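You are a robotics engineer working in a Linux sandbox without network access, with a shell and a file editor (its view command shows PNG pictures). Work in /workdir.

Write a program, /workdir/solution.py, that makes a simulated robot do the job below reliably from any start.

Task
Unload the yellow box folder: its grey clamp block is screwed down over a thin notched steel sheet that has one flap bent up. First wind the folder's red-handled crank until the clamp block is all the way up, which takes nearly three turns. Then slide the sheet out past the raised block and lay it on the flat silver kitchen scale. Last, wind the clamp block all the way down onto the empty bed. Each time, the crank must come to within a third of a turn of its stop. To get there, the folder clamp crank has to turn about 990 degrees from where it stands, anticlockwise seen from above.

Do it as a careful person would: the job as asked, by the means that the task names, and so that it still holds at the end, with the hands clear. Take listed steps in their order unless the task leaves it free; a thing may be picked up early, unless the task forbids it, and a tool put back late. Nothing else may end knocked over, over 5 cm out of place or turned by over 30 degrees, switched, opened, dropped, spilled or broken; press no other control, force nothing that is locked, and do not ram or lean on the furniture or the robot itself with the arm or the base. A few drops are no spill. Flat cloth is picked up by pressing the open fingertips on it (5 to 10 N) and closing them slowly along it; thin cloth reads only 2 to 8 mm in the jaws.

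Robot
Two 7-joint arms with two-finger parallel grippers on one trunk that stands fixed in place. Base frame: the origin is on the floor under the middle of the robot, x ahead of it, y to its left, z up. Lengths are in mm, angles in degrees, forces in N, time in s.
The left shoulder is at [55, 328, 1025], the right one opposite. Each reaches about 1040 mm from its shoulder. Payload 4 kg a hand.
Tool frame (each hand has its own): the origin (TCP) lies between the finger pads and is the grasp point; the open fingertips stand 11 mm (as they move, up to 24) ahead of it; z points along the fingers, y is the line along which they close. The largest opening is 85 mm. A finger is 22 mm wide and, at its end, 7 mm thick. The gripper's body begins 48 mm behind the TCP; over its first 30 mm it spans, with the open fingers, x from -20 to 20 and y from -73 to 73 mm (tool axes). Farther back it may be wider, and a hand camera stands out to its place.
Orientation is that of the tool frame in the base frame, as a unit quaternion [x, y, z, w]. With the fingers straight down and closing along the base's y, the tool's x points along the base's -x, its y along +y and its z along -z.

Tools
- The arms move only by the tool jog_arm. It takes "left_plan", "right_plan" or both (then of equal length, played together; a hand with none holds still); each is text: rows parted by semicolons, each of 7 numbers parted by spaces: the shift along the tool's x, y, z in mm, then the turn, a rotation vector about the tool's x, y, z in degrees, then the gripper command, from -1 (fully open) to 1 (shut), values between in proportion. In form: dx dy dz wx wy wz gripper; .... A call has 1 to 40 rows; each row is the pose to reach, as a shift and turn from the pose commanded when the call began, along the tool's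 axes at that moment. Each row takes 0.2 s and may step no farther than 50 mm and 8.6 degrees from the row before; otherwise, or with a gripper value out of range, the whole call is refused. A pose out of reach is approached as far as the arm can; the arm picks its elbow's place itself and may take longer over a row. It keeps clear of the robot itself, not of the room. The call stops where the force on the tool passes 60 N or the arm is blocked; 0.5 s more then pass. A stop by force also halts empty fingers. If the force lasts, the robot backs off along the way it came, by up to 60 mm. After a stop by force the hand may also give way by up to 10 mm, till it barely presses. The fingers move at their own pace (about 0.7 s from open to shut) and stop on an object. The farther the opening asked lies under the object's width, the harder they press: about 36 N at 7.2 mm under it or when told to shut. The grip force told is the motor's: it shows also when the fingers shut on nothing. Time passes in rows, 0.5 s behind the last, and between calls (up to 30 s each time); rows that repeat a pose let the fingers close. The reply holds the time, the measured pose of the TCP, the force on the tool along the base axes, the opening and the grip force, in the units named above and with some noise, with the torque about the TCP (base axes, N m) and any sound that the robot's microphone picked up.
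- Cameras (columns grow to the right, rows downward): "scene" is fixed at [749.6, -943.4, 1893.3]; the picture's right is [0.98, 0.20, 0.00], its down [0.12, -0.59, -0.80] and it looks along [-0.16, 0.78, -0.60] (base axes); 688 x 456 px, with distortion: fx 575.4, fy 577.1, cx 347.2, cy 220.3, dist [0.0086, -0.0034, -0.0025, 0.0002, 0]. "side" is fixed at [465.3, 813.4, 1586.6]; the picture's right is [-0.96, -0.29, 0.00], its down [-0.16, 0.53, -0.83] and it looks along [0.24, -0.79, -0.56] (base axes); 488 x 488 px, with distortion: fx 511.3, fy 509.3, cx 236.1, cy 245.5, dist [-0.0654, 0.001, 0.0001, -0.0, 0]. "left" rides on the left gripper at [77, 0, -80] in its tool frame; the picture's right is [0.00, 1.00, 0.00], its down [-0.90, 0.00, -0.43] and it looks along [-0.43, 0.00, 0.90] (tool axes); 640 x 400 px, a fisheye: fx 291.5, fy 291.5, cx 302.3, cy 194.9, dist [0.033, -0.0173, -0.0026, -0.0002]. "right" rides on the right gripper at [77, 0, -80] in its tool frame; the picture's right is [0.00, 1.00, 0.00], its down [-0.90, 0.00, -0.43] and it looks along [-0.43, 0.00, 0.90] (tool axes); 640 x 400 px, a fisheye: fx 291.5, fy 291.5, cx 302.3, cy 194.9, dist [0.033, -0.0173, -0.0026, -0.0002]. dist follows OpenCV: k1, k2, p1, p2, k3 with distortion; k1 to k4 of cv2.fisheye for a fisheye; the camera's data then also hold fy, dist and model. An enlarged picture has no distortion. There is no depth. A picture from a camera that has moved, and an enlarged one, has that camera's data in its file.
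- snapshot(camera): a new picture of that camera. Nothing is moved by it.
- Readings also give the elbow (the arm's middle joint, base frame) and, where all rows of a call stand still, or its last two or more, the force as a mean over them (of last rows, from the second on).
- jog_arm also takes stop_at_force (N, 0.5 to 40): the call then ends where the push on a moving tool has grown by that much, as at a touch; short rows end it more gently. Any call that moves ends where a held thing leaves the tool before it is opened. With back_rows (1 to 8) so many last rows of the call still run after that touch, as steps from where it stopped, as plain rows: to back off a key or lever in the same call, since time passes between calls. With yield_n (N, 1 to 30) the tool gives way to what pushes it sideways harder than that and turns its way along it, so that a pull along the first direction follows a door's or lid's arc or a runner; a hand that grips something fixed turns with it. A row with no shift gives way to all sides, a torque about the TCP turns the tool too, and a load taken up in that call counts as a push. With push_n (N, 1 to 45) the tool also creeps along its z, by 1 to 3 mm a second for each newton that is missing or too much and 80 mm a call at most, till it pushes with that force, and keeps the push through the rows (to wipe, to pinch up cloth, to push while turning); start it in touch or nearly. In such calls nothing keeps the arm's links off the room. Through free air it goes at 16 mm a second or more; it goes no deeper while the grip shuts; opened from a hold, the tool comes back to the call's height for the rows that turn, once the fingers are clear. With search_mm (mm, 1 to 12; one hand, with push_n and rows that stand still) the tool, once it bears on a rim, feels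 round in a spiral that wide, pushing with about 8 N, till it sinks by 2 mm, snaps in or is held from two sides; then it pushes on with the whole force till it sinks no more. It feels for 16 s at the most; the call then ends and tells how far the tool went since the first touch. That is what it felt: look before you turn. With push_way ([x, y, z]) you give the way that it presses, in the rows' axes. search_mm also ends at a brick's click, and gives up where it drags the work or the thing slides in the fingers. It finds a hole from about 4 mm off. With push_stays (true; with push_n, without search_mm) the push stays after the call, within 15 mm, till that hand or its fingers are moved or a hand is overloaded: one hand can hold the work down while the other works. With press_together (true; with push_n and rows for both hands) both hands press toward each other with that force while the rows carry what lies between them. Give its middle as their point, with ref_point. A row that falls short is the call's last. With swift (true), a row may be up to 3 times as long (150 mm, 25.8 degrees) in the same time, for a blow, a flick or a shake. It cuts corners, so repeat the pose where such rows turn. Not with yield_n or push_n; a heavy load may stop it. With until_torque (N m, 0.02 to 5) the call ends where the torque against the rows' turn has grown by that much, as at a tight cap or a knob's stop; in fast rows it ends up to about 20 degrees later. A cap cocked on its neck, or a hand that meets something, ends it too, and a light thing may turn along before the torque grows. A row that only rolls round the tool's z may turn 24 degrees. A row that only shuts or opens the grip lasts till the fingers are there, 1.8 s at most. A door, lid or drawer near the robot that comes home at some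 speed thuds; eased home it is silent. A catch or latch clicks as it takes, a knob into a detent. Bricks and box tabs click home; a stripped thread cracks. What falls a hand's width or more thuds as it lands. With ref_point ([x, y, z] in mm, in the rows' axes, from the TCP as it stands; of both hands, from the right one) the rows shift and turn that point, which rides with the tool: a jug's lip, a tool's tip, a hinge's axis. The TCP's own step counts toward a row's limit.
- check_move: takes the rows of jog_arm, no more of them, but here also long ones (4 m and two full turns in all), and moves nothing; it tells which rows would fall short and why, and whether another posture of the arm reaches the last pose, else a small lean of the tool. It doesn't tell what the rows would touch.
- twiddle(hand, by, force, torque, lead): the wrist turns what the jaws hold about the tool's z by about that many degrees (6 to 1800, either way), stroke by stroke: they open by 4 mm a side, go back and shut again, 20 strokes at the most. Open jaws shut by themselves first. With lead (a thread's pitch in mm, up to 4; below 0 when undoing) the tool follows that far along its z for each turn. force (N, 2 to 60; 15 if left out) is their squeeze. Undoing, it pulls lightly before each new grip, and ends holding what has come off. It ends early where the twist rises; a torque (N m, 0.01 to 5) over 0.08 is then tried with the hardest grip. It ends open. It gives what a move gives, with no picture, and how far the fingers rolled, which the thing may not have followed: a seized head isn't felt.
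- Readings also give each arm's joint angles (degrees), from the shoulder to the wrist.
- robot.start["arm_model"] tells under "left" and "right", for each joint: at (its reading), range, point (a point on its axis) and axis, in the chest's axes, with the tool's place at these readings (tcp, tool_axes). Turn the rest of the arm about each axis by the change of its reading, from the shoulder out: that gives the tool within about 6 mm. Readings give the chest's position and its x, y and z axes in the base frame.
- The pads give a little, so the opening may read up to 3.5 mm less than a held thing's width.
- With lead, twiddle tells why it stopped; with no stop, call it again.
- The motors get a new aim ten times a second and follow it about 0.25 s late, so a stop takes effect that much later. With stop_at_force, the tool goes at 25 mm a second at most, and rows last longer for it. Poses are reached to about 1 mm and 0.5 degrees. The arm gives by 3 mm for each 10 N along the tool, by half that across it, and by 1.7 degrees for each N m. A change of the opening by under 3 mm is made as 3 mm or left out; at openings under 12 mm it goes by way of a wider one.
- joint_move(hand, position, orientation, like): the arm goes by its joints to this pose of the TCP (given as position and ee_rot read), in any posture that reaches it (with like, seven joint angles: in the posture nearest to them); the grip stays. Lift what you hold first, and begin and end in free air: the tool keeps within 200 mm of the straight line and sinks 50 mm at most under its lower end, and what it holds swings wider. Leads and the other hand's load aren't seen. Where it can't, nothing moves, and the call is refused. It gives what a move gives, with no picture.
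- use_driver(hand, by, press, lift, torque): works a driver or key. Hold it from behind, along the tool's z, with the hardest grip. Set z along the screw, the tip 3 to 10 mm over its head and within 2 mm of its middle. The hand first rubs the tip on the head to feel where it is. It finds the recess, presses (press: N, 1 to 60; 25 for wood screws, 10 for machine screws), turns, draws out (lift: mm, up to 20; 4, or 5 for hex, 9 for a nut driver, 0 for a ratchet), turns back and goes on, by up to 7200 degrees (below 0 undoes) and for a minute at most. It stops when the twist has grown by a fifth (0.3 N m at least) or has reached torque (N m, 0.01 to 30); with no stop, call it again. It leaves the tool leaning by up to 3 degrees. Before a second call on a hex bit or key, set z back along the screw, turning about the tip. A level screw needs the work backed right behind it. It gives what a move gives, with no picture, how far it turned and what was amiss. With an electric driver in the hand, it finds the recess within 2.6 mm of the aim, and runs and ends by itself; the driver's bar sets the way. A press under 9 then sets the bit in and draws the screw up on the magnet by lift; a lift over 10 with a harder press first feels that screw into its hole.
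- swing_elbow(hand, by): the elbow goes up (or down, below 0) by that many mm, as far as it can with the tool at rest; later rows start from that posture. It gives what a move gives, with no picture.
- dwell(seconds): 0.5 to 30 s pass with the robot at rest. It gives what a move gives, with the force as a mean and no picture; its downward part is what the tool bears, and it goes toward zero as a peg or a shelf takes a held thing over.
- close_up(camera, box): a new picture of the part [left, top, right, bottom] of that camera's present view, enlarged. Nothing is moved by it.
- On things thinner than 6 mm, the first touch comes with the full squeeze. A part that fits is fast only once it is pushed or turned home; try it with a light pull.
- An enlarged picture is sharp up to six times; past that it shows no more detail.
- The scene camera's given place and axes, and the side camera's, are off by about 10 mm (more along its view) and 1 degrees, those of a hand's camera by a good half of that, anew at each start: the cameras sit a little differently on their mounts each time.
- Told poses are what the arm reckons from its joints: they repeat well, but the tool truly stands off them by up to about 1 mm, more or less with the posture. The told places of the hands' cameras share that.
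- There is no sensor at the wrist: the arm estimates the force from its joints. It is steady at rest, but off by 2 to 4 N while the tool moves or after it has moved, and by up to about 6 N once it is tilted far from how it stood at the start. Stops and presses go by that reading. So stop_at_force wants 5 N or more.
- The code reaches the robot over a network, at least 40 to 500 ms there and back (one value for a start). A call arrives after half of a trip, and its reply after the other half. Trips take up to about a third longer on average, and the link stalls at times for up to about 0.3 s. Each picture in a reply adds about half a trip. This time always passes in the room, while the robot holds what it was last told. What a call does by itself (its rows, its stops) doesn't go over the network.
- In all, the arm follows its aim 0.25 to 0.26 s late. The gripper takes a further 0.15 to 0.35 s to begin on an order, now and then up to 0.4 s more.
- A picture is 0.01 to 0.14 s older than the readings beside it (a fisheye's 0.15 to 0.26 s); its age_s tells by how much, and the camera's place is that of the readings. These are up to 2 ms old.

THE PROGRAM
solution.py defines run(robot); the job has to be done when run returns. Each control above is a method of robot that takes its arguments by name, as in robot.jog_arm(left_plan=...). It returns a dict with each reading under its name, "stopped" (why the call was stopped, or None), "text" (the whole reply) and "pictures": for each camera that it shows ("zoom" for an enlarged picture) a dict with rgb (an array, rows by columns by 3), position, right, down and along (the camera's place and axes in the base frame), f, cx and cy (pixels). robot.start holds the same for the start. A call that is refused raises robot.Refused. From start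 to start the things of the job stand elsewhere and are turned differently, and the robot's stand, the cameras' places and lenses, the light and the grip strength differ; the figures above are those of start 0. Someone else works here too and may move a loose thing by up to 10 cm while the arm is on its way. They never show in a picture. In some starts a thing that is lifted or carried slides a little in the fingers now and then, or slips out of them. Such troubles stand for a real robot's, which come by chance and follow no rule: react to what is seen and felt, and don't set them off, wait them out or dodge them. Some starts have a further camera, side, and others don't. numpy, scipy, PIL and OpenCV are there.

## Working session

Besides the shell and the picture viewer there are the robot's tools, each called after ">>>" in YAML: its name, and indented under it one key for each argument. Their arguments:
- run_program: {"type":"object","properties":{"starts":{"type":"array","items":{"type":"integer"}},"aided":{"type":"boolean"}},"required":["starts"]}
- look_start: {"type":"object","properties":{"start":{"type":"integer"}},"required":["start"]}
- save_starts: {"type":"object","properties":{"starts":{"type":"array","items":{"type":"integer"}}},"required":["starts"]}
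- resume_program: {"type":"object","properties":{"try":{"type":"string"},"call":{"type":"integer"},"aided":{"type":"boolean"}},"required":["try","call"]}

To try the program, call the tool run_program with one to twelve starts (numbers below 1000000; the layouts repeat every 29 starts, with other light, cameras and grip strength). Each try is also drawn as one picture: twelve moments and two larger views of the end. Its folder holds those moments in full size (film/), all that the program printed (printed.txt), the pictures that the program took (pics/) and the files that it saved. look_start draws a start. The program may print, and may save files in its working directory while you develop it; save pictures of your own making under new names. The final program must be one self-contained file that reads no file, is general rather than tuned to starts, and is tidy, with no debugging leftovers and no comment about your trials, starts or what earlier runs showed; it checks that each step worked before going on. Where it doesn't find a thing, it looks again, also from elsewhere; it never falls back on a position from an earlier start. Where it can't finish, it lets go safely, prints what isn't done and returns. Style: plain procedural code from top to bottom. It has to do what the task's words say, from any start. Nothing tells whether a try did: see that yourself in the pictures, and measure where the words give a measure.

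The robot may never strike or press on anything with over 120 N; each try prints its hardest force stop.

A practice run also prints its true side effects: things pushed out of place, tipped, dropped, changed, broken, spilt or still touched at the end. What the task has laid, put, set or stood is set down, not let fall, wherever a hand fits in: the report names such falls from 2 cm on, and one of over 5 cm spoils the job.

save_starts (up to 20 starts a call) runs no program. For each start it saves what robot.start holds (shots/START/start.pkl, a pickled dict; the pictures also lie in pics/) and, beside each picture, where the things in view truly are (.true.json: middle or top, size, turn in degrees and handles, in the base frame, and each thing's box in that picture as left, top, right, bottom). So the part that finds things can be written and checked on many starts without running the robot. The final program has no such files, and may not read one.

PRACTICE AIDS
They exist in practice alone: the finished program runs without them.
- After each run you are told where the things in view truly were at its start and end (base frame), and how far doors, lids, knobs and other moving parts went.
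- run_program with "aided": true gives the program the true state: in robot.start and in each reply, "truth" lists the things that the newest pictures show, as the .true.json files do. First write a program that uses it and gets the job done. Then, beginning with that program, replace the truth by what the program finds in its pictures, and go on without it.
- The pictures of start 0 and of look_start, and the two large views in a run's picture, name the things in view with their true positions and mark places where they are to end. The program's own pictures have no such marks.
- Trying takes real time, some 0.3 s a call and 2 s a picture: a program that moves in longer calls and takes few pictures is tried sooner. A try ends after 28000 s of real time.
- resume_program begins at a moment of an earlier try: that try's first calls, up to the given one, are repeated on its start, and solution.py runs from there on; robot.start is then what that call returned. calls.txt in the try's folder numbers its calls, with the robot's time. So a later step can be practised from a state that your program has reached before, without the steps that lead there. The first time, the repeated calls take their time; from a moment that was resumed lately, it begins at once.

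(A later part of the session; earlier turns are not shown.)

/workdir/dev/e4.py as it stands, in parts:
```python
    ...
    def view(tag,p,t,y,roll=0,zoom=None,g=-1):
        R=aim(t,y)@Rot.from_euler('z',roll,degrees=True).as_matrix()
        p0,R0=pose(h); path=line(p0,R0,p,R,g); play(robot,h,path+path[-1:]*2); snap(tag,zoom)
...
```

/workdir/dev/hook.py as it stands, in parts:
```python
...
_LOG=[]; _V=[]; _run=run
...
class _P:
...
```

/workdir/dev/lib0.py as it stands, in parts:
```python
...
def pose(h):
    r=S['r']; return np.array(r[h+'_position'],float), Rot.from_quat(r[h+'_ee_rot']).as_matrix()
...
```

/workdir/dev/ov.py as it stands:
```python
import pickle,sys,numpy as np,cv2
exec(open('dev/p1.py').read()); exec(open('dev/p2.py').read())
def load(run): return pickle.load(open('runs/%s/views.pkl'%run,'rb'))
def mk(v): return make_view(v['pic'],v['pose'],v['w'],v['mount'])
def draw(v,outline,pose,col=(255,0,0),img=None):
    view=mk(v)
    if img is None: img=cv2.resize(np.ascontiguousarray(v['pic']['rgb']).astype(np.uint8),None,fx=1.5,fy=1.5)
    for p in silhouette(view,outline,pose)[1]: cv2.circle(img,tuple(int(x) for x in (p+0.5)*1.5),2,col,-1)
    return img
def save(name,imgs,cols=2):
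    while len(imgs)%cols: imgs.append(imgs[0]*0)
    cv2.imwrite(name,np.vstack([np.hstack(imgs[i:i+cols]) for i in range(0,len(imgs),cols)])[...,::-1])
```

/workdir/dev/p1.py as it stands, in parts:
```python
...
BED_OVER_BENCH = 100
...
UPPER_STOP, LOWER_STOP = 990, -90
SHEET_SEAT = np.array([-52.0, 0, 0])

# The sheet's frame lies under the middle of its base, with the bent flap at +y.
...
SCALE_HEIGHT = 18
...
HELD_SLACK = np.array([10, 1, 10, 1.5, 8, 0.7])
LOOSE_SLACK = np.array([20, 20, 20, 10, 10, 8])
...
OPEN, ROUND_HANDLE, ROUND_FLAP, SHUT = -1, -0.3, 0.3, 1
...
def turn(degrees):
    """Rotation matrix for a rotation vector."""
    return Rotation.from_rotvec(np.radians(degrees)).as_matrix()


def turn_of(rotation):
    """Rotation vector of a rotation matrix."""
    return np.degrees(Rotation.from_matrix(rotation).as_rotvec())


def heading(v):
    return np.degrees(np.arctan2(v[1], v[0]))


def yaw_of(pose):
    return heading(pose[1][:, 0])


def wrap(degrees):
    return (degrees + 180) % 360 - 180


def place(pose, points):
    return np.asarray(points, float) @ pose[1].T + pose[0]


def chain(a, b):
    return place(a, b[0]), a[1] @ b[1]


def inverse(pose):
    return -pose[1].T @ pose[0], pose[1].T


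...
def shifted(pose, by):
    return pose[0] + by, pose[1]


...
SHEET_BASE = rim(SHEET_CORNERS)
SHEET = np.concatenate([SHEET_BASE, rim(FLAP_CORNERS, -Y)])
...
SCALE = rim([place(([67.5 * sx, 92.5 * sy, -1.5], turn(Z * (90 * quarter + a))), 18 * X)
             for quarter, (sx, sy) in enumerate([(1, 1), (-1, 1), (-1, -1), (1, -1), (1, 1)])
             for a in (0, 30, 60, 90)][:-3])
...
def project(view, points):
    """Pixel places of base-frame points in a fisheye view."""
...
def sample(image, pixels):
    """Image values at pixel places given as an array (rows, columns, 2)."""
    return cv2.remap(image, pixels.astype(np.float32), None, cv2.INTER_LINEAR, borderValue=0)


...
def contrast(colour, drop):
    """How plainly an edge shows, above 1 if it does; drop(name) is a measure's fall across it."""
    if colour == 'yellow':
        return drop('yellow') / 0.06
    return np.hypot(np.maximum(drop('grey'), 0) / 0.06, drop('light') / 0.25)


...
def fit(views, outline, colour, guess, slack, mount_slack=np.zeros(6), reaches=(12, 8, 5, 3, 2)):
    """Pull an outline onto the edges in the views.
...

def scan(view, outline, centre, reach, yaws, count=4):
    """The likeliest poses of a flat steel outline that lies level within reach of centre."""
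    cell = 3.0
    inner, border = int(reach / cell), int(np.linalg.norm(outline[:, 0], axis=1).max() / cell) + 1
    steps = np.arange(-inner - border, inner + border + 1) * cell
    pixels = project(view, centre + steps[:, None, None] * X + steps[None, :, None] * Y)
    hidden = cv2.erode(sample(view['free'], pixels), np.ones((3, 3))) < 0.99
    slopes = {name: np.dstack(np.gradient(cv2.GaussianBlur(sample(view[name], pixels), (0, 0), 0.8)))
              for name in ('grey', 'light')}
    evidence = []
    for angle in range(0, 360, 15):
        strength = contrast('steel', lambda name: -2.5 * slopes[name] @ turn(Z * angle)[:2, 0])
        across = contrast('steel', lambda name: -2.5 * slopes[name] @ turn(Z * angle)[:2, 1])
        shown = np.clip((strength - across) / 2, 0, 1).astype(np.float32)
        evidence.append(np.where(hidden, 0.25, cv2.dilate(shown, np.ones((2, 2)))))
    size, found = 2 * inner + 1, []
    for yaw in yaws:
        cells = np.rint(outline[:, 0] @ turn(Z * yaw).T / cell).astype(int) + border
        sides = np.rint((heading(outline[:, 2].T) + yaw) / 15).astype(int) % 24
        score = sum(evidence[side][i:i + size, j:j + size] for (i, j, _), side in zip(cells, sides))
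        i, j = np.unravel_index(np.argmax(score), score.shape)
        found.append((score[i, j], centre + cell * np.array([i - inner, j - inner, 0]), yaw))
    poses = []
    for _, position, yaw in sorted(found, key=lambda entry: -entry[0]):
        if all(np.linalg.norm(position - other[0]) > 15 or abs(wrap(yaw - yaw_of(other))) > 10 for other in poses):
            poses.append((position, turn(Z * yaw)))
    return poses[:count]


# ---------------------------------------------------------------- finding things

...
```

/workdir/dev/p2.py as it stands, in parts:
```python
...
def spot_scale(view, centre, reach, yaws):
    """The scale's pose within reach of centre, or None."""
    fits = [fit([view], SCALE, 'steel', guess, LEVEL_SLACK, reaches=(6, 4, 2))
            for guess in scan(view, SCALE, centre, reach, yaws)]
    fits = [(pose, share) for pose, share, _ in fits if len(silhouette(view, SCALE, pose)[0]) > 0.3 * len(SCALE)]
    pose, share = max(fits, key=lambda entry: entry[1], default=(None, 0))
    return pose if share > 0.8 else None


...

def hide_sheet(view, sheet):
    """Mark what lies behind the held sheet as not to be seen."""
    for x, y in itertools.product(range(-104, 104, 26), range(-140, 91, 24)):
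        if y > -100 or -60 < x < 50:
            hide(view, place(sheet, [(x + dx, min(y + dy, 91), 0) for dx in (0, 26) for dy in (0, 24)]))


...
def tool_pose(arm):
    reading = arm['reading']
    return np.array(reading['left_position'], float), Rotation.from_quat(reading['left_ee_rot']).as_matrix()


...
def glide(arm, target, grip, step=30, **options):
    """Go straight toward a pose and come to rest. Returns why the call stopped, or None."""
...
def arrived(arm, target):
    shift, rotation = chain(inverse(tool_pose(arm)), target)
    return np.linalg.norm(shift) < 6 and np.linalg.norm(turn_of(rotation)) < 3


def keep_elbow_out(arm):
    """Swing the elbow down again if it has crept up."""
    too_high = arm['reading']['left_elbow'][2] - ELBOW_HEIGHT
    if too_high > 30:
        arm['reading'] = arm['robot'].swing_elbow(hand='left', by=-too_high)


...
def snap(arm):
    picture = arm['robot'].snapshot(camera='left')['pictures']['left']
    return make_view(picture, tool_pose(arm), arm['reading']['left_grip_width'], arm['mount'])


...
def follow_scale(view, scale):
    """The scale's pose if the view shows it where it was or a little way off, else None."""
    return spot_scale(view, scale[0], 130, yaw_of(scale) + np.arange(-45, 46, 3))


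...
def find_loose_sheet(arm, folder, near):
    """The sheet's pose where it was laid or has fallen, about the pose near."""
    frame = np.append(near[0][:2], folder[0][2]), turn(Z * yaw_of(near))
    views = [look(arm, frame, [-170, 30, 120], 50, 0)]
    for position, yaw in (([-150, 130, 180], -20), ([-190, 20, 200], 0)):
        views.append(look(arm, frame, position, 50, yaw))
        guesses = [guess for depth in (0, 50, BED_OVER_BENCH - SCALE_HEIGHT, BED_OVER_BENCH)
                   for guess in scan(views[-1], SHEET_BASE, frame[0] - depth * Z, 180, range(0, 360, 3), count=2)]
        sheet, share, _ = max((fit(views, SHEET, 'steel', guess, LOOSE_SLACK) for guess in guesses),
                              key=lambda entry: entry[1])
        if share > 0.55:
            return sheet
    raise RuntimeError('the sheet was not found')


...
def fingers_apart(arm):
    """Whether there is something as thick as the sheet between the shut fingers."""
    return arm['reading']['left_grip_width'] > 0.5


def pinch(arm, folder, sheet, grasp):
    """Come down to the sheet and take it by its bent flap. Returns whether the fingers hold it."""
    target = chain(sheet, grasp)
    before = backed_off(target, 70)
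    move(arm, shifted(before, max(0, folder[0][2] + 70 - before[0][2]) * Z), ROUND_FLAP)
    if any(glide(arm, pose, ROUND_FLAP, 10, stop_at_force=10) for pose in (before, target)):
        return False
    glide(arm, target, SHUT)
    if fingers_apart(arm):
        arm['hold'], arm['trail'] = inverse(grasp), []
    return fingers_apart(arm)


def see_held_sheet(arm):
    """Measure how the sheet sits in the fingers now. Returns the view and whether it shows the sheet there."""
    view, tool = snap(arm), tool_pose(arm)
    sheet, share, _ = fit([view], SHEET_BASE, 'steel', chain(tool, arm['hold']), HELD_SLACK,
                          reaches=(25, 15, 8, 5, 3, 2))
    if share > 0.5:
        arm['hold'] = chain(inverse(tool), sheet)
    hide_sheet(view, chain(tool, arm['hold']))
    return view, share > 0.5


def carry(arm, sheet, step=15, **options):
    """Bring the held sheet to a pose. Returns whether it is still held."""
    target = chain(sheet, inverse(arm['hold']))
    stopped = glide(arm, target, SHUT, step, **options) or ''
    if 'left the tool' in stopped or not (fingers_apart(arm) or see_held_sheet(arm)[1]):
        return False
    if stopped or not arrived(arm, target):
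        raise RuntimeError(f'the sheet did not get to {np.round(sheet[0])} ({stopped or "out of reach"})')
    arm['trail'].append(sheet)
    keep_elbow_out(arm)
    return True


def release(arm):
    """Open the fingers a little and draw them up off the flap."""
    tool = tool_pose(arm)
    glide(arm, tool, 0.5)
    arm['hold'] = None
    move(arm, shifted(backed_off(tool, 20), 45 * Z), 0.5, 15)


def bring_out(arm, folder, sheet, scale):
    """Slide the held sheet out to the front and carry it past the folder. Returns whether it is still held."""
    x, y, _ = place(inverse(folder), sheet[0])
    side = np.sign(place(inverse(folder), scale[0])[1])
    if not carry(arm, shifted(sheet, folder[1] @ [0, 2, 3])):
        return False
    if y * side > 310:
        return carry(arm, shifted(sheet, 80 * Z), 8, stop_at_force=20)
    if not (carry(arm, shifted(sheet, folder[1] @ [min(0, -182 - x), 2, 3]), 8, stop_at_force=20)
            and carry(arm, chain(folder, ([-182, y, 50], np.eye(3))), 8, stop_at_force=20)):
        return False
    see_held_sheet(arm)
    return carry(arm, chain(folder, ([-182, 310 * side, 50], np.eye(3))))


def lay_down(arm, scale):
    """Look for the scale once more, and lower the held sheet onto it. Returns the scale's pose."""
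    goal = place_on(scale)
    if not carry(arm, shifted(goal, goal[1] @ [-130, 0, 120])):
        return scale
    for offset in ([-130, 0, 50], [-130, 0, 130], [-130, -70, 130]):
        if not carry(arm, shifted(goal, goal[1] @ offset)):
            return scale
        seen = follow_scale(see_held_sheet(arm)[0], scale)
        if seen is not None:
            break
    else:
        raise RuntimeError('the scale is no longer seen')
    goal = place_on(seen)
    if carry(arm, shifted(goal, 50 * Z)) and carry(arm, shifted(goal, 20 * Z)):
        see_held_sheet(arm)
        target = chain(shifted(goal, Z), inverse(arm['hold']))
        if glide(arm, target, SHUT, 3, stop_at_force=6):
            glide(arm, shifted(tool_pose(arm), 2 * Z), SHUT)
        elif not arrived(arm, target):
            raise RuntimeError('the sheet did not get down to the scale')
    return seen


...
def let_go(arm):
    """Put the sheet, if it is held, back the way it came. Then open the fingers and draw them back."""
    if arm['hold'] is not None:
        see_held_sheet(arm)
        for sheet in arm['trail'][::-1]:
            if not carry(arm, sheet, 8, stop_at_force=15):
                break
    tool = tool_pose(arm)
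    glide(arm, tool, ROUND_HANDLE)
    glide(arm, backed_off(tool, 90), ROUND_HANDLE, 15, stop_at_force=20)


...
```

```bash
cd /workdir && python - <<'EOF'
p=open('dev/p1.py').read()
old=p[p.index('def scan('):p.index('# ---------------------------------------------------------------- finding things')]
new='''def scan(view, outline, plane, reach, yaws, count=4):
    """The likeliest poses of a flat steel outline that lies in a frame's x-y plane, within reach of its origin."""
    cell = 3.0
    inner, border = int(reach / cell), int(np.linalg.norm(outline[:, 0], axis=1).max() / cell) + 1
    steps = np.arange(-inner - border, inner + border + 1) * cell
    pixels = project(view, place(plane, steps[:, None, None] * X + steps[None, :, None] * Y))
    hidden = cv2.erode(sample(view['free'], pixels), np.ones((3, 3))) < 0.99
    slopes = {name: np.dstack(np.gradient(cv2.GaussianBlur(sample(view[name], pixels), (0, 0), 0.8)))
              for name in ('grey', 'light')}
    evidence = []
    for angle in range(0, 360, 15):
        strength = contrast('steel', lambda name: -2.5 * slopes[name] @ turn(Z * angle)[:2, 0])
        across = contrast('steel', lambda name: -2.5 * slopes[name] @ turn(Z * angle)[:2, 1])
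        shown = np.clip((strength - across) / 2, 0, 1).astype(np.float32)
        evidence.append(np.where(hidden, 0.25, cv2.dilate(shown, np.ones((2, 2)))))
    size, found = 2 * inner + 1, []
    for yaw in yaws:
        cells = np.rint(outline[:, 0] @ turn(Z * yaw).T / cell).astype(int) + border
        sides = np.rint((heading(outline[:, 2].T) + yaw) / 15).astype(int) % 24
        score = sum(evidence[side][i:i + size, j:j + size] for (i, j, _), side in zip(cells, sides))
        i, j = np.unravel_index(np.argmax(score), score.shape)
        found.append((score[i, j], cell * np.array([i - inner, j - inner, 0]), yaw))
    poses = []
    for _, position, yaw in sorted(found, key=lambda entry: -entry[0]):
        if all(np.linalg.norm(position - other[0]) > 15 or abs(wrap(yaw - yaw_of(other))) > 10 for other in poses):
            poses.append((position, turn(Z * yaw)))
    return [chain(plane, pose) for pose in poses[:count]]


'''
p=p.replace(old,new); open('dev/p1.py','w').write(p)

p=open('dev/p2.py').read()
def rep(a,b):
    global p
    assert p.count(a)==1,a
    p=p.replace(a,b)
rep("scan(view, SCALE, centre, reach, yaws)]","scan(view, SCALE, (centre, np.eye(3)), reach, yaws)]")
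rep('''def hide_sheet(view, sheet):
    """Mark what lies behind the held sheet as not to be seen."""''','''def spot_sheet(views, centre):
    """The pose of the sheet that lies level or aslant within 100 mm under centre, or None."""
    planes = [(centre - depth * Z, turn(slant)) for depth in (0, 40, 80, 100) for slant in (0 * X, 25 * X, -25 * X, -18 * Y)]
    guesses = [guess for plane in planes for guess in scan(views[-1], SHEET_BASE, plane, 180, range(0, 360, 3), count=2)]
    sheet, share, _ = max((fit(views, SHEET, 'steel', guess, LOOSE_SLACK) for guess in guesses),
                          key=lambda entry: entry[1])
    return sheet if share > 0.65 else None


def hide_sheet(view, sheet):
    """Mark what lies behind the sheet as not to be seen."""''')
rep('''        guesses = [guess for depth in (0, 50, BED_OVER_BENCH - SCALE_HEIGHT, BED_OVER_BENCH)
                   for guess in scan(views[-1], SHEET_BASE, frame[0] - depth * Z, 180, range(0, 360, 3), count=2)]
        sheet, share, _ = max((fit(views, SHEET, 'steel', guess, LOOSE_SLACK) for guess in guesses),
                              key=lambda entry: entry[1])
        if share > 0.55:
            return sheet
''','''        sheet = spot_sheet(views, frame[0])
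        if sheet is not None:
            return sheet
''')
open('dev/p2.py','w').write(p)
EOF
cat > dev/ls.py <<'EOF'
exec(open('dev/ov.py').read())
import glob,re,os,time
from multiprocessing import Pool
def one(d):
    out=[]; L=open(d+'/log.txt').read().split('\n'); V=load(os.path.basename(d))
    fz=float(re.search(r'find_folder -> P\(\[.*?, .*?, (.*?)\]','\n'.join(L))[1])
    for i,l in enumerate(L):
        if l.startswith('## find_seated_sheet -> None'):
            ks=[]
            for m in L[i+1:]:
                if m.startswith('-- view'): ks.append(int(m.split()[-1]))
                if m.startswith('## fit') or len(ks)==2: break
            if len(ks)<2: continue
            vs=[V[k] for k in ks]; tr=[x for x in vs[0]['truth']+vs[1]['truth'] if x['name']=='notched steel blank']
            if not tr: continue
            tr=tr[0]; a=vs[0]['pose']; yaw=heading(a[1][:,2]); c=a[0]-turn(Z*yaw)@[-170,30,120]
            best=[]; f0=fit
            def f(*x,**k):
                r=f0(*x,**k); best.append((r[1],np.linalg.norm(r[0][0]-tr['centre'])<8 and abs(wrap(yaw_of(r[0])+90-tr['yaw']))<8)); return r
            globals()['fit']=f
            t=time.time(); s=spot_sheet([mk(v) for v in vs],c); globals()['fit']=f0
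            out.append('%s %s true %s t%s | %s | best true %.2f false %.2f  %.1fs'%(d[5:],ks,tr['centre'],tr['tilt'],None if s is None else (np.round(s[0]-tr['centre']),np.round(turn_of(s[1]))),max([b[0] for b in best if b[1]],default=0),max([b[0] for b in best if not b[1]],default=0),time.time()-t))
    return out
if __name__=='__main__':
    ds=[d for r in sys.argv[1:] for d in sorted(glob.glob('runs/%s_start*'%r)) if os.path.exists(d+'/views.pkl')]
    with Pool(2) as P:
        for r in P.imap(one,ds): print(*r,sep='\n',flush=True) if r else 0
EOF
OMP_NUM_THREADS=1 OPENBLAS_NUM_THREADS=1 python dev/ls.py 020 019 018 017
```

```text
020_start1 [11, 12] true [501.0, 142.0, 946.0] t8 | (array([ 0.,  1., -2.]), array([-1., -8.,  0.])) | best true 0.86 false 0.51  2.4s
020_start1 [17, 18] true [642.0, -216.0, 878.0] t0 | (array([ 1.,  1., -2.]), array([ -1.,  -0., -35.])) | best true 0.80 false 0.47  2.3s
020_start11 [11, 12] true [505.0, 76.0, 924.0] t27 | (array([-1.,  1., -0.]), array([26., -6.,  0.])) | best true 0.94 false 0.47  2.3s
020_start16 [11, 12] true [579.0, -193.0, 871.0] t10 | (array([ 1., -0., -2.]), array([  2.,  -8., -36.])) | best true 0.90 false 0.51  2.3s
020_start16 [16, 17] true [690.0, -271.0, 879.0] t0 | (array([ 1., -0., -2.]), array([ -1.,   0., -35.])) | best true 0.82 false 0.46  2.5s
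020_start19 [12, 13] true [690.0, -218.0, 878.0] t0 | (array([1., 1., 1.]), array([ -0.,   1., -35.])) | best true 0.78 false 0.45  2.3s
020_start2 [12, 13] true [499.0, 180.0, 945.0] t8 | None | best true 0.00 false 0.51  2.4s
020_start2 [16, 17] true [499.0, 180.0, 945.0] t8 | None | best true 0.00 false 0.43  2.3s
020_start20 [11, 12] true [586.0, -245.0, 872.0] t9 | (array([-3.,  1., -2.]), array([  1.,  -8., -35.])) | best true 0.80 false 0.50  2.4s
020_start20 [16, 17] true [688.0, -322.0, 879.0] t0 | (array([-3.,  1., -1.]), array([ -1.,   1., -35.])) | best true 0.78 false 0.46  2.3s
020_start7 [11, 12] true [185.0, 74.0, 90.0] t136 | None | best true 0.00 false 0.44  2.3s
019_start437 [12, 13] true [638.0, -270.0, 878.0] t0 | (array([-0., -1., -0.]), array([ -1.,   0., -35.])) | best true 0.77 false 0.45  2.3s
019_start440 [12, 13] true [739.0, -268.0, 878.0] t0 | (array([ 2.,  1., -2.]), array([ -1.,   0., -35.])) | best true 0.79 false 0.45  2.2s
019_start441 [12, 13] true [741.0, -216.0, 878.0] t0 | (array([ 1., -0.,  1.]), array([ -0.,   1., -35.])) | best true 0.78 false 0.57  2.2s
019_start443 [12, 13] true [639.0, -319.0, 878.0] t0 | (array([1., 1., 0.]), array([ -1.,   0., -35.])) | best true 0.79 false 0.48  2.3s
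019_start451 [12, 13] true [693.0, -270.0, 878.0] t0 | (array([-1.,  1., -0.]), array([ -1.,   0., -35.])) | best true 0.80 false 0.50  2.3s
019_start454 [12, 13] true [696.0, -216.0, 878.0] t0 | (array([1., 3., 2.]), array([ -0.,   1., -35.])) | best true 0.77 false 0.58  2.3s
019_start455 [12, 13] true [690.0, -320.0, 879.0] t0 | (array([ 0.,  1., -2.]), array([ -2.,  -0., -35.])) | best true 0.79 false 0.46  2.4s
019_start456 [12, 13] true [739.0, -173.0, 878.0] t0 | (array([-2., -0.,  1.]), array([ -0.,   1., -35.])) | best true 0.79 false 0.49  2.4s
018_start0 [12, 13] true [692.0, -118.0, 878.0] t0 | (array([ 0., -1., -2.]), array([ -1.,   0., -35.])) | best true 0.80 false 0.49  2.3s
018_start1 [12, 13] true [642.0, -217.0, 878.0] t0 | (array([ 1.,  0., -2.]), array([ -1.,  -0., -35.])) | best true 0.79 false 0.45  2.3s
018_start11 [12, 13] true [641.0, -166.0, 878.0] t0 | (array([ 1.,  0., -1.]), array([ -1.,   0., -35.])) | best true 0.81 false 0.46  2.2s
018_start14 [12, 13] true [795.0, -167.0, 879.0] t0 | (array([ 1., -1., -3.]), array([ -1.,   0., -35.])) | best true 0.77 false 0.43  2.3s
018_start3 [12, 13] true [793.0, -318.0, 879.0] t0 | (array([ 1.,  1., -0.]), array([ -1.,   0., -36.])) | best true 0.79 false 0.44  2.3s
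018_start7 [12, 13] true [640.0, -120.0, 878.0] t0 | (array([ 2.,  1., -2.]), array([ -1.,   0., -35.])) | best true 0.81 false 0.49  2.3s
017_start3 [12, 13] true [791.0, -321.0, 879.0] t0 | (array([ 1.,  2., -1.]), array([ -0.,   1., -36.])) | best true 0.79 false 0.46  2.2s
017_start412 [12, 13] true [737.0, -219.0, 878.0] t0 | (array([-1.,  0., -1.]), array([ -1.,   0., -35.])) | best true 0.77 false 0.43  2.3s
017_start8 [12, 13] true [638.0, -319.0, 879.0] t0 | (array([-1., -1., -3.]), array([ -1.,   0., -35.])) | best true 0.80 false 0.47  2.2s
```

```bash
cd /workdir && python - <<'EOF'
p=open('dev/p2.py').read()
def rep(a,b):
    global p
    assert p.count(a)==1,a
    p=p.replace(a,b)
rep("return arm['reading']['left_grip_width'] > 0.5","return arm['reading']['left_grip_width'] > 0.3")
rep("arm['hold'], arm['trail'] = inverse(grasp), []","arm['hold'], arm['trail'] = inverse(grasp), [shifted(sheet, 2 * Z)]")
old=p[p.index('def see_held_sheet'):p.index('def release(')]
rep(old,'''def see_held_sheet(arm):
    """Measure how the sheet sits in the fingers now. Returns the view, with the sheet masked out."""
    view, tool = snap(arm), tool_pose(arm)
    sheet, share, _ = fit([view], SHEET_BASE, 'steel', chain(tool, arm['hold']), HELD_SLACK,
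                          reaches=(25, 15, 8, 5, 3, 2))
    if share > 0.5:
        arm['hold'] = chain(inverse(tool), sheet)
    hide_sheet(view, chain(tool, arm['hold']))
    return view


def holding_at(arm, sheet):
    """The tool pose that puts the held sheet at a pose."""
    return chain(sheet, inverse(arm['hold']))


def carry(arm, sheet, step=15, **options):
    """Bring the held sheet to a pose, with a second try if it meets something. Returns whether it is still held."""
    for _ in range(2):
        stopped = glide(arm, holding_at(arm, sheet), SHUT, step, **options) or ''
        if 'left the tool' in stopped or not fingers_apart(arm):
            return False
        if not stopped and arrived(arm, holding_at(arm, sheet)):
            arm['trail'].append(sheet)
            keep_elbow_out(arm)
            return True
        see_held_sheet(arm)
        glide(arm, holding_at(arm, arm['trail'][-1]), SHUT, 8, stop_at_force=20)
    raise RuntimeError(f'the sheet did not get to {np.round(sheet[0])} ({stopped or "out of reach"})')


''')
old=p[p.index('def bring_out'):p.index('def lay_down(')]
rep(old,'''def bring_out(arm, folder, sheet, scale):
    """Slide the held sheet out to the front and carry it past the folder. Returns whether it is still held."""
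    x, y, _ = place(inverse(folder), sheet[0])
    side = np.sign(place(inverse(folder), scale[0])[1])
    if y * side > SHEET_ASIDE:
        return carry(arm, shifted(sheet, 80 * Z), 8, stop_at_force=20)
    slide = [(x, y + 2, 3), (SHEET_OUT, y + 2, 3)] if x > SHEET_OUT + 20 else []
    for position in slide + [(SHEET_OUT, y, 50)]:
        if not carry(arm, chain(folder, (position, np.eye(3))), 8, stop_at_force=20):
            return False
    see_held_sheet(arm)
    return carry(arm, chain(folder, ([SHEET_OUT, SHEET_ASIDE * side, 50], np.eye(3))))


''')
rep("follow_scale(see_held_sheet(arm)[0], scale)","follow_scale(see_held_sheet(arm), scale)")
rep("target = chain(shifted(goal, Z), inverse(arm['hold']))","target = holding_at(arm, shifted(goal, Z))")
rep('''            if not carry(arm, sheet, 8, stop_at_force=15):
                break
''','''            if glide(arm, holding_at(arm, sheet), SHUT, 8, stop_at_force=15):
                break
            keep_elbow_out(arm)
''')
open('dev/p2.py','w').write(p)
p=open('dev/p1.py').read()
rep('''SHEET_SEAT = np.array([-52.0, 0, 0])
''','''# Where the sheet's middle is when seated, when clear of the block (x) and when clear of the folder (y).
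SHEET_SEAT = np.array([-52.0, 0, 0])
SHEET_OUT, SHEET_ASIDE = -182, 310
''')
open('dev/p1.py','w').write(p)
EOF
cat > dev/drop.py <<'EOF'

# ======== artificial drops (practice only)
_D={'n':0,'done':False}
def _tamper(r,name,k):
    if name!='jog_arm' or _D['done']: return k
    import inspect
    names=[f.function for f in inspect.stack()]
    if 'carry' not in names or 'let_go' in names: return k
    _D['n']+=1
    s=[x for x in r.start['truth'] if x['name']=='notched steel blank'][0]['centre']
    key=(int(round((s[1]-130)/50))+5*int(round((s[0]-630)/50)))
    n,frac=_DROPS[key]
    if _D['n']!=n: return k
    rows=[row.split() for row in k['left_plan'].split(';')]
    cut=max(1,int(len(rows)*frac)); rows=rows[:cut]
    last=rows[-1][:6]
    rows+= [last+['0.8']]*6
    k2=dict(k,left_plan=';'.join(' '.join(x) for x in rows[-40:])); k2.pop('stop_at_force',None)
    rr=r.jog_arm(**k2); _D['done']=True
    _LOG.append('!!!! dropped in carry %d at %.2f: %s'%(n,frac,rr['stopped']))
    print('artificial drop',n,frac)
    return dict(left_plan=';'.join(['0 0 0 0 0 0 1']*4))
_P.tamper=_tamper
# key = row (py) + 5 * column (px)
_DROPS={0:(2,0.5),1:(3,1.0),2:(4,0.5),3:(4,0.65),4:(4,0.85),5:(4,1.0),6:(3,0.5),7:(2,0.8),9:(2,1.0),11:(4,0.55),12:(4,0.75),13:(7,0.5),15:(5,0.5),18:(3,1.0)}
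EOF
cat dev/p1.py dev/p2.py dev/hook.py dev/drop.py > solution.py; python -c "import ast;ast.parse(open('solution.py').read())"
```

```text
(no output)
```

>>> run_program:
  starts: [8,2,11,20,19,5,3]
  aided: true

```text
start 8: the program ran to its end; ended at 131 s after 62 calls; force stops 0; side effects: none; picture: runs/021_start8/film.png
truly, at the start (base frame, mm): folder clamp crank middle [719.0, 130.0, 1141.0], turned to 90.0 degrees (shut 0.0, open 1080.0); notched steel blank middle [630.0, 130.0, 961.0], turned 90.0 degrees; kitchen scale middle [660.0, -330.0, 869.0], turned 0.0 degrees; end flap middle [630.0, 220.0, 984.0], turned to 90.0 degrees (shut 0.0, open 90.0); long flap middle [552.0, 130.0, 961.0], turned to 0.0 degrees (shut 0.0, open 90.0); folder apron lever middle [540.0, 130.0, 942.0], turned to -0.0 degrees (shut 0.0, open 93.0); folder clamp finger middle [678.0, 130.0, 989.0], slid to 2.0 (shut 0.0, open 24.0); long flap middle [709.0, 130.0, 962.0], turned to 3.2 degrees (shut 0.0, open 90.0); kitchen scale tare button middle [715.0, -416.0, 879.0], slid to -0.0 (shut 0.0, open 2.0); end flap middle [630.0, 17.0, 961.0], turned to 1.0 degrees (shut 0.0, open 90.0)
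truly, at the end (base frame, mm): folder clamp crank middle [682.0, 93.0, 1163.0], turned to 1080.0 degrees (shut 0.0, open 1080.0); notched steel blank middle [630.0, 129.0, 960.0], turned 90.0 degrees; kitchen scale middle [660.0, -330.0, 869.0], turned 0.0 degrees; end flap middle [630.0, 219.0, 984.0], turned to 89.9 degrees (shut 0.0, open 90.0); long flap middle [551.0, 129.0, 960.0], turned to -0.0 degrees (shut 0.0, open 90.0); folder clamp finger middle [678.0, 130.0, 1011.0], slid to 24.0 (shut 0.0, open 24.0); folder apron lever middle [540.0, 130.0, 942.0], turned to -0.0 degrees (shut 0.0, open 93.0); long flap middle [708.0, 129.0, 961.0], turned to 1.3 degrees (shut 0.0, open 90.0); end flap middle [630.0, 15.0, 961.0], turned to 1.0 degrees (shut 0.0, open 90.0); kitchen scale tare button middle [715.0, -416.0, 879.0], slid to -0.0 (shut 0.0, open 2.0)
truly, parts that move: folder clamp crank turns from 0 (shut) to 1080 (open) degrees: 90 at the start, 88.8 to 1080 on the way, 1080 at the end; end flap turns from 0 (shut) to 90 (open) degrees: 90 at the start, 90 to 90 on the way, 90 at the end; long flap turns from 0 (shut) to 90 (open) degrees: 0 at the start, 0 to 0 on the way, -0 at the end; folder apron lever turns from 0 (shut) to 93 (open) degrees: -0 at the start, -0 to -0 on the way, -0 at the end; folder clamp finger slides from 0 (shut) to 24 (open) mm: 2 at the start, 2 to 24 on the way, 24 at the end; long flap turns from 0 (shut) to 90 (open) degrees: 3.2 at the start, 3.2 to 3.2 on the way, 3.2 at the end; kitchen scale tare button slides from 0 (shut) to 2 (open) mm: -0 at the start, -0 to -0 on the way, -0 at the end; end flap turns from 0 (shut) to 90 (open) degrees: 1 at the start, 1 to 1 on the way, 1 at the end
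artificial drop 2 0.5
Stopped, as the sheet did not get to [497. 130. 964.] (stopped in row 12 (left hand): the force on the tool changed by as much as was asked; the commanded pose now lies on the row's line, as far along as the tool got). Not done: lay the sheet on the scale, wind the clamp block down.

start 2: the program ran to its end; ended at 218 s after 109 calls; force stops 0; side effects: none; picture: runs/021_start2/film.png
truly, at the start (base frame, mm): folder clamp crank middle [719.0, 180.0, 1141.0], turned to 90.0 degrees (shut 0.0, open 1080.0); notched steel blank middle [630.0, 180.0, 961.0], turned 90.0 degrees; kitchen scale middle [660.0, -280.0, 869.0], turned 0.0 degrees; long flap middle [552.0, 180.0, 961.0], turned to 0.0 degrees (shut 0.0, open 90.0); folder apron lever middle [540.0, 180.0, 942.0], turned to -0.0 degrees (shut 0.0, open 93.0); end flap middle [630.0, 270.0, 984.0], turned to 90.0 degrees (shut 0.0, open 90.0); folder clamp finger middle [678.0, 180.0, 989.0], slid to 2.0 (shut 0.0, open 24.0); long flap middle [709.0, 180.0, 962.0], turned to 3.2 degrees (shut 0.0, open 90.0); end flap middle [630.0, 67.0, 961.0], turned to 1.0 degrees (shut 0.0, open 90.0); kitchen scale tare button middle [715.0, -366.0, 879.0], slid to -0.0 (shut 0.0, open 2.0)
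truly, at the end (base frame, mm): folder clamp crank middle [682.0, 143.0, 1139.0], turned to -0.0 degrees (shut 0.0, open 1080.0); notched steel blank middle [638.0, -268.0, 879.0], turned 55.0 degrees; kitchen scale middle [660.0, -280.0, 869.0], turned 0.0 degrees; end flap middle [573.0, -361.0, 879.0], turned to 1.0 degrees (shut 0.0, open 90.0); long flap middle [573.0, -223.0, 878.0], turned to -0.0 degrees (shut 0.0, open 90.0); folder apron lever middle [540.0, 180.0, 942.0], turned to -0.0 degrees (shut 0.0, open 93.0); folder clamp finger middle [678.0, 180.0, 987.0], slid to -0.0 (shut 0.0, open 24.0); long flap middle [702.0, -313.0, 880.0], turned to 3.2 degrees (shut 0.0, open 90.0); end flap middle [689.0, -194.0, 902.0], turned to 89.7 degrees (shut 0.0, open 90.0); kitchen scale tare button middle [715.0, -366.0, 879.0], slid to -0.0 (shut 0.0, open 2.0)
truly, parts that move: folder clamp crank turns from 0 (shut) to 1080 (open) degrees: 90 at the start, -0 to 1080 on the way, -0 at the end; long flap turns from 0 (shut) to 90 (open) degrees: 0 at the start, 0 to 0 on the way, -0 at the end; folder apron lever turns from 0 (shut) to 93 (open) degrees: -0 at the start, -0 to -0 on the way, -0 at the end; end flap turns from 0 (shut) to 90 (open) degrees: 90 at the start, 90 to 90 on the way, 90 at the end; folder clamp finger slides from 0 (shut) to 24 (open) mm: 2 at the start, -0 to 24 on the way, -0 at the end; long flap turns from 0 (shut) to 90 (open) degrees: 3.2 at the start, 3.2 to 3.2 on the way, 3.2 at the end; end flap turns from 0 (shut) to 90 (open) degrees: 1 at the start, 1 to 1 on the way, 1 at the end; kitchen scale tare button slides from 0 (shut) to 2 (open) mm: -0 at the start, -0 to -0 on the way, -0 at the end
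artificial drop 3 1.0
Done: the sheet lies on the scale and the clamp block is down on the empty bed.

start 11: the program ran to its end; ended at 225 s after 107 calls; force stops 0; side effects: none; picture: runs/021_start11/film.png
truly, at the start (base frame, mm): folder clamp crank middle [719.0, 280.0, 1141.0], turned to 90.0 degrees (shut 0.0, open 1080.0); notched steel blank middle [630.0, 280.0, 961.0], turned 90.0 degrees; kitchen scale middle [660.0, -180.0, 869.0], turned 0.0 degrees; long flap middle [552.0, 280.0, 961.0], turned to 0.0 degrees (shut 0.0, open 90.0); folder apron lever middle [540.0, 280.0, 942.0], turned to -0.0 degrees (shut 0.0, open 93.0); end flap middle [630.0, 370.0, 984.0], turned to 90.0 degrees (shut 0.0, open 90.0); folder clamp finger middle [678.0, 280.0, 989.0], slid to 2.0 (shut 0.0, open 24.0); end flap middle [630.0, 167.0, 961.0], turned to 1.0 degrees (shut 0.0, open 90.0); long flap middle [709.0, 280.0, 962.0], turned to 3.2 degrees (shut 0.0, open 90.0); kitchen scale tare button middle [715.0, -266.0, 879.0], slid to -0.0 (shut 0.0, open 2.0)
truly, at the end (base frame, mm): folder clamp crank middle [682.0, 243.0, 1139.0], turned to 0.1 degrees (shut 0.0, open 1080.0); notched steel blank middle [640.0, -167.0, 878.0], turned 55.0 degrees; kitchen scale middle [660.0, -180.0, 869.0], turned 0.0 degrees; end flap middle [576.0, -261.0, 879.0], turned to 1.0 degrees (shut 0.0, open 90.0); long flap middle [576.0, -123.0, 878.0], turned to -0.0 degrees (shut 0.0, open 90.0); folder apron lever middle [540.0, 280.0, 942.0], turned to -0.0 degrees (shut 0.0, open 93.0); folder clamp finger middle [678.0, 280.0, 987.0], slid to 0.0 (shut 0.0, open 24.0); kitchen scale tare button middle [715.0, -266.0, 879.0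], slid to -0.0 (shut 0.0, open 2.0); long flap middle [705.0, -212.0, 880.0], turned to 3.2 degrees (shut 0.0, open 90.0)
truly, parts that move: folder clamp crank turns from 0 (shut) to 1080 (open) degrees: 90 at the start, 0 to 1080 on the way, 0.1 at the end; long flap turns from 0 (shut) to 90 (open) degrees: 0 at the start, 0 to 0 on the way, -0 at the end; folder apron lever turns from 0 (shut) to 93 (open) degrees: -0 at the start, -0 to -0 on the way, -0 at the end; end flap turns from 0 (shut) to 90 (open) degrees: 90 at the start, 90 to 90 on the way, 90 at the end; folder clamp finger slides from 0 (shut) to 24 (open) mm: 2 at the start, -0 to 24 on the way, 0 at the end; end flap turns from 0 (shut) to 90 (open) degrees: 1 at the start, 1 to 1 on the way, 1 at the end; long flap turns from 0 (shut) to 90 (open) degrees: 3.2 at the start, 3.2 to 3.2 on the way, 3.2 at the end; kitchen scale tare button slides from 0 (shut) to 2 (open) mm: -0 at the start, -0 to -0 on the way, -0 at the end
artificial drop 4 0.65
Done: the sheet lies on the scale and the clamp block is down on the empty bed.

start 20: the program ran to its end; ended at 138 s after 65 calls; force stops 0; side effects: blank on the floor; blank was dropped, not set down; picture: runs/021_start20/film.png
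truly, at the start (base frame, mm): folder clamp crank middle [769.0, 130.0, 1141.0], turned to 90.0 degrees (shut 0.0, open 1080.0); notched steel blank middle [680.0, 130.0, 961.0], turned 90.0 degrees; kitchen scale middle [710.0, -330.0, 869.0], turned 0.0 degrees; long flap middle [602.0, 130.0, 961.0], turned to 0.0 degrees (shut 0.0, open 90.0); folder apron lever middle [590.0, 130.0, 942.0], turned to -0.0 degrees (shut 0.0, open 93.0); end flap middle [680.0, 220.0, 984.0], turned to 90.0 degrees (shut 0.0, open 90.0); folder clamp finger middle [728.0, 130.0, 989.0], slid to 2.0 (shut 0.0, open 24.0)
truly, at the end (base frame, mm): folder clamp crank middle [732.0, 93.0, 1163.0], turned to 1080.0 degrees (shut 0.0, open 1080.0); notched steel blank middle [213.0, -269.0, 54.0], turned 87.0 degrees; kitchen scale middle [710.0, -330.0, 869.0], turned 0.0 degrees
truly, parts that move: folder clamp crank turns from 0 (shut) to 1080 (open) degrees: 90 at the start, 89.8 to 1080 on the way, 1080 at the end; long flap turns from 0 (shut) to 90 (open) degrees: 0 at the start, 0 to 0 on the way, 0 at the end; folder apron lever turns from 0 (shut) to 93 (open) degrees: -0 at the start, -0 to -0 on the way, -0 at the end; end flap turns from 0 (shut) to 90 (open) degrees: 90 at the start, 90 to 90 on the way, 90 at the end; folder clamp finger slides from 0 (shut) to 24 (open) mm: 2 at the start, 2 to 24 on the way, 24 at the end; end flap turns from 0 (shut) to 90 (open) degrees: 90 at the start, 90 to 90 on the way, 90 at the end; end flap turns from 0 (shut) to 90 (open) degrees: 1 at the start, 1 to 1 on the way, 1 at the end; long flap turns from 0 (shut) to 90 (open) degrees: 0 at the start, 0 to 0 on the way, -0 at the end
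artificial drop 4 1.0
Stopped, as the sheet was not found. Not done: lay the sheet on the scale, wind the clamp block down.

start 19: the program ran to its end; ended at 211 s after 96 calls; force stops 0; side effects: none; picture: runs/021_start19/film.png
truly, at the start (base frame, mm): folder clamp crank middle [769.0, 230.0, 1141.0], turned to 90.0 degrees (shut 0.0, open 1080.0); notched steel blank middle [680.0, 230.0, 961.0], turned 90.0 degrees; kitchen scale middle [710.0, -230.0, 869.0], turned 0.0 degrees; long flap middle [602.0, 230.0, 961.0], turned to 0.0 degrees (shut 0.0, open 90.0); folder apron lever middle [590.0, 230.0, 942.0], turned to -0.0 degrees (shut 0.0, open 93.0); end flap middle [680.0, 320.0, 984.0], turned to 90.0 degrees (shut 0.0, open 90.0); folder clamp finger middle [728.0, 230.0, 989.0], slid to 2.0 (shut 0.0, open 24.0); end flap middle [680.0, 117.0, 961.0], turned to 1.0 degrees (shut 0.0, open 90.0); long flap middle [759.0, 230.0, 962.0], turned to 3.2 degrees (shut 0.0, open 90.0)
truly, at the end (base frame, mm): folder clamp crank middle [732.0, 193.0, 1139.0], turned to 0.2 degrees (shut 0.0, open 1080.0); notched steel blank middle [692.0, -218.0, 878.0], turned 55.0 degrees; kitchen scale middle [710.0, -230.0, 869.0], turned 0.0 degrees; end flap middle [627.0, -311.0, 879.0], turned to 1.0 degrees (shut 0.0, open 90.0); long flap middle [627.0, -173.0, 878.0], turned to -0.0 degrees (shut 0.0, open 90.0); folder apron lever middle [590.0, 230.0, 942.0], turned to -0.0 degrees (shut 0.0, open 93.0); folder clamp finger middle [728.0, 230.0, 987.0], slid to 0.0 (shut 0.0, open 24.0)
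truly, parts that move: folder clamp crank turns from 0 (shut) to 1080 (open) degrees: 90 at the start, -0 to 1080 on the way, 0.2 at the end; long flap turns from 0 (shut) to 90 (open) degrees: 0 at the start, 0 to 0 on the way, -0 at the end; folder apron lever turns from 0 (shut) to 93 (open) degrees: -0 at the start, -0 to -0 on the way, -0 at the end; end flap turns from 0 (shut) to 90 (open) degrees: 90 at the start, 90 to 90 on the way, 90 at the end; folder clamp finger slides from 0 (shut) to 24 (open) mm: 2 at the start, -0 to 24 on the way, 0 at the end; end flap turns from 0 (shut) to 90 (open) degrees: 1 at the start, 1 to 1 on the way, 1 at the end; long flap turns from 0 (shut) to 90 (open) degrees: 3.2 at the start, 3.2 to 3.2 on the way, 3.2 at the end; end flap turns from 0 (shut) to 90 (open) degrees: 90 at the start, 1 to 90 on the way, 1 at the end
artificial drop 2 0.8
Done: the sheet lies on the scale and the clamp block is down on the empty bed.

start 5: the program ran to its end; ended at 253 s after 108 calls; force stops 0; side effects: none; picture: runs/021_start5/film.png
truly, at the start (base frame, mm): folder clamp crank middle [819.0, 180.0, 1141.0], turned to 90.0 degrees (shut 0.0, open 1080.0); notched steel blank middle [730.0, 180.0, 961.0], turned 90.0 degrees; kitchen scale middle [760.0, -280.0, 869.0], turned 0.0 degrees; long flap middle [652.0, 180.0, 961.0], turned to 0.0 degrees (shut 0.0, open 90.0); folder apron lever middle [640.0, 180.0, 942.0], turned to -0.0 degrees (shut 0.0, open 93.0); end flap middle [730.0, 270.0, 984.0], turned to 90.0 degrees (shut 0.0, open 90.0)
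truly, at the end (base frame, mm): folder clamp crank middle [782.0, 143.0, 1139.0], turned to 0.3 degrees (shut 0.0, open 1080.0); notched steel blank middle [738.0, -267.0, 879.0], turned 55.0 degrees; kitchen scale middle [760.0, -280.0, 869.0], turned 0.0 degrees; end flap middle [674.0, -361.0, 879.0], turned to 1.0 degrees (shut 0.0, open 90.0); folder apron lever middle [640.0, 180.0, 942.0], turned to -0.0 degrees (shut 0.0, open 93.0); folder clamp finger middle [778.0, 180.0, 987.0], slid to 0.0 (shut 0.0, open 24.0); long flap middle [673.0, -223.0, 878.0], turned to -0.0 degrees (shut 0.0, open 90.0)
truly, parts that move: folder clamp crank turns from 0 (shut) to 1080 (open) degrees: 90 at the start, 0.3 to 1080 on the way, 0.3 at the end; long flap turns from 0 (shut) to 90 (open) degrees: 0 at the start, 0 to 0 on the way, -0 at the end; folder apron lever turns from 0 (shut) to 93 (open) degrees: -0 at the start, -0 to -0 on the way, -0 at the end; end flap turns from 0 (shut) to 90 (open) degrees: 90 at the start, 1 to 90 on the way, 1 at the end; end flap turns from 0 (shut) to 90 (open) degrees: 90 at the start, 90 to 90 on the way, 90 at the end; end flap turns from 0 (shut) to 90 (open) degrees: 1 at the start, 1 to 1 on the way, 1 at the end; folder clamp finger slides from 0 (shut) to 24 (open) mm: 2 at the start, 0 to 24 on the way, 0 at the end; long flap turns from 0 (shut) to 90 (open) degrees: 0 at the start, 0 to 0 on the way, -0 at the end
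artificial drop 4 0.55
Done: the sheet lies on the scale and the clamp block is down on the empty bed.

start 3: the program ran to its end; ended at 213 s after 91 calls; force stops 0; side effects: blank was dropped, not set down; picture: runs/021_start3/film.png
truly, at the start (base frame, mm): folder clamp crank middle [869.0, 130.0, 1141.0], turned to 90.0 degrees (shut 0.0, open 1080.0); notched steel blank middle [780.0, 130.0, 961.0], turned 90.0 degrees; kitchen scale middle [810.0, -330.0, 869.0], turned 0.0 degrees; folder apron lever middle [690.0, 130.0, 942.0], turned to -0.0 degrees (shut 0.0, open 93.0); long flap middle [702.0, 130.0, 961.0], turned to 0.0 degrees (shut 0.0, open 90.0); end flap middle [780.0, 220.0, 984.0], turned to 90.0 degrees (shut 0.0, open 90.0)
truly, at the end (base frame, mm): folder clamp crank middle [832.0, 93.0, 1163.0], turned to 1080.0 degrees (shut 0.0, open 1080.0); notched steel blank middle [666.0, -216.0, 868.0], turned 73.0 degrees; kitchen scale middle [810.0, -330.0, 869.0], turned 0.0 degrees; folder apron lever middle [690.0, 130.0, 942.0], turned to -0.0 degrees (shut 0.0, open 93.0); end flap middle [633.0, -325.0, 863.0], turned to 1.0 degrees (shut 0.0, open 90.0); end flap middle [688.0, -130.0, 896.0], turned to 89.9 degrees (shut 0.0, open 90.0); long flap middle [592.0, -194.0, 856.0], turned to -1.4 degrees (shut 0.0, open 90.0); folder clamp finger middle [828.0, 130.0, 1011.0], slid to 24.0 (shut 0.0, open 24.0)
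truly, parts that move: folder clamp crank turns from 0 (shut) to 1080 (open) degrees: 90 at the start, 90 to 1080 on the way, 1080 at the end; folder apron lever turns from 0 (shut) to 93 (open) degrees: -0 at the start, -0 to -0 on the way, -0 at the end; long flap turns from 0 (shut) to 90 (open) degrees: 0 at the start, -1.4 to 0 on the way, -1.4 at the end; end flap turns from 0 (shut) to 90 (open) degrees: 90 at the start, 90 to 90 on the way, 90 at the end; end flap turns from 0 (shut) to 90 (open) degrees: 90 at the start, 90 to 90 on the way, 90 at the end; folder clamp finger slides from 0 (shut) to 24 (open) mm: 2 at the start, 2 to 24 on the way, 24 at the end; end flap turns from 0 (shut) to 90 (open) degrees: 1 at the start, 1 to 1 on the way, 1 at the end; long flap turns from 0 (shut) to 90 (open) degrees: 0 at the start, 0 to 0 on the way, -0 at the end
artificial drop 5 0.5
Stopped, as the sheet does not lie on the scale. Not done: lay the sheet on the scale, wind the clamp block down.
```

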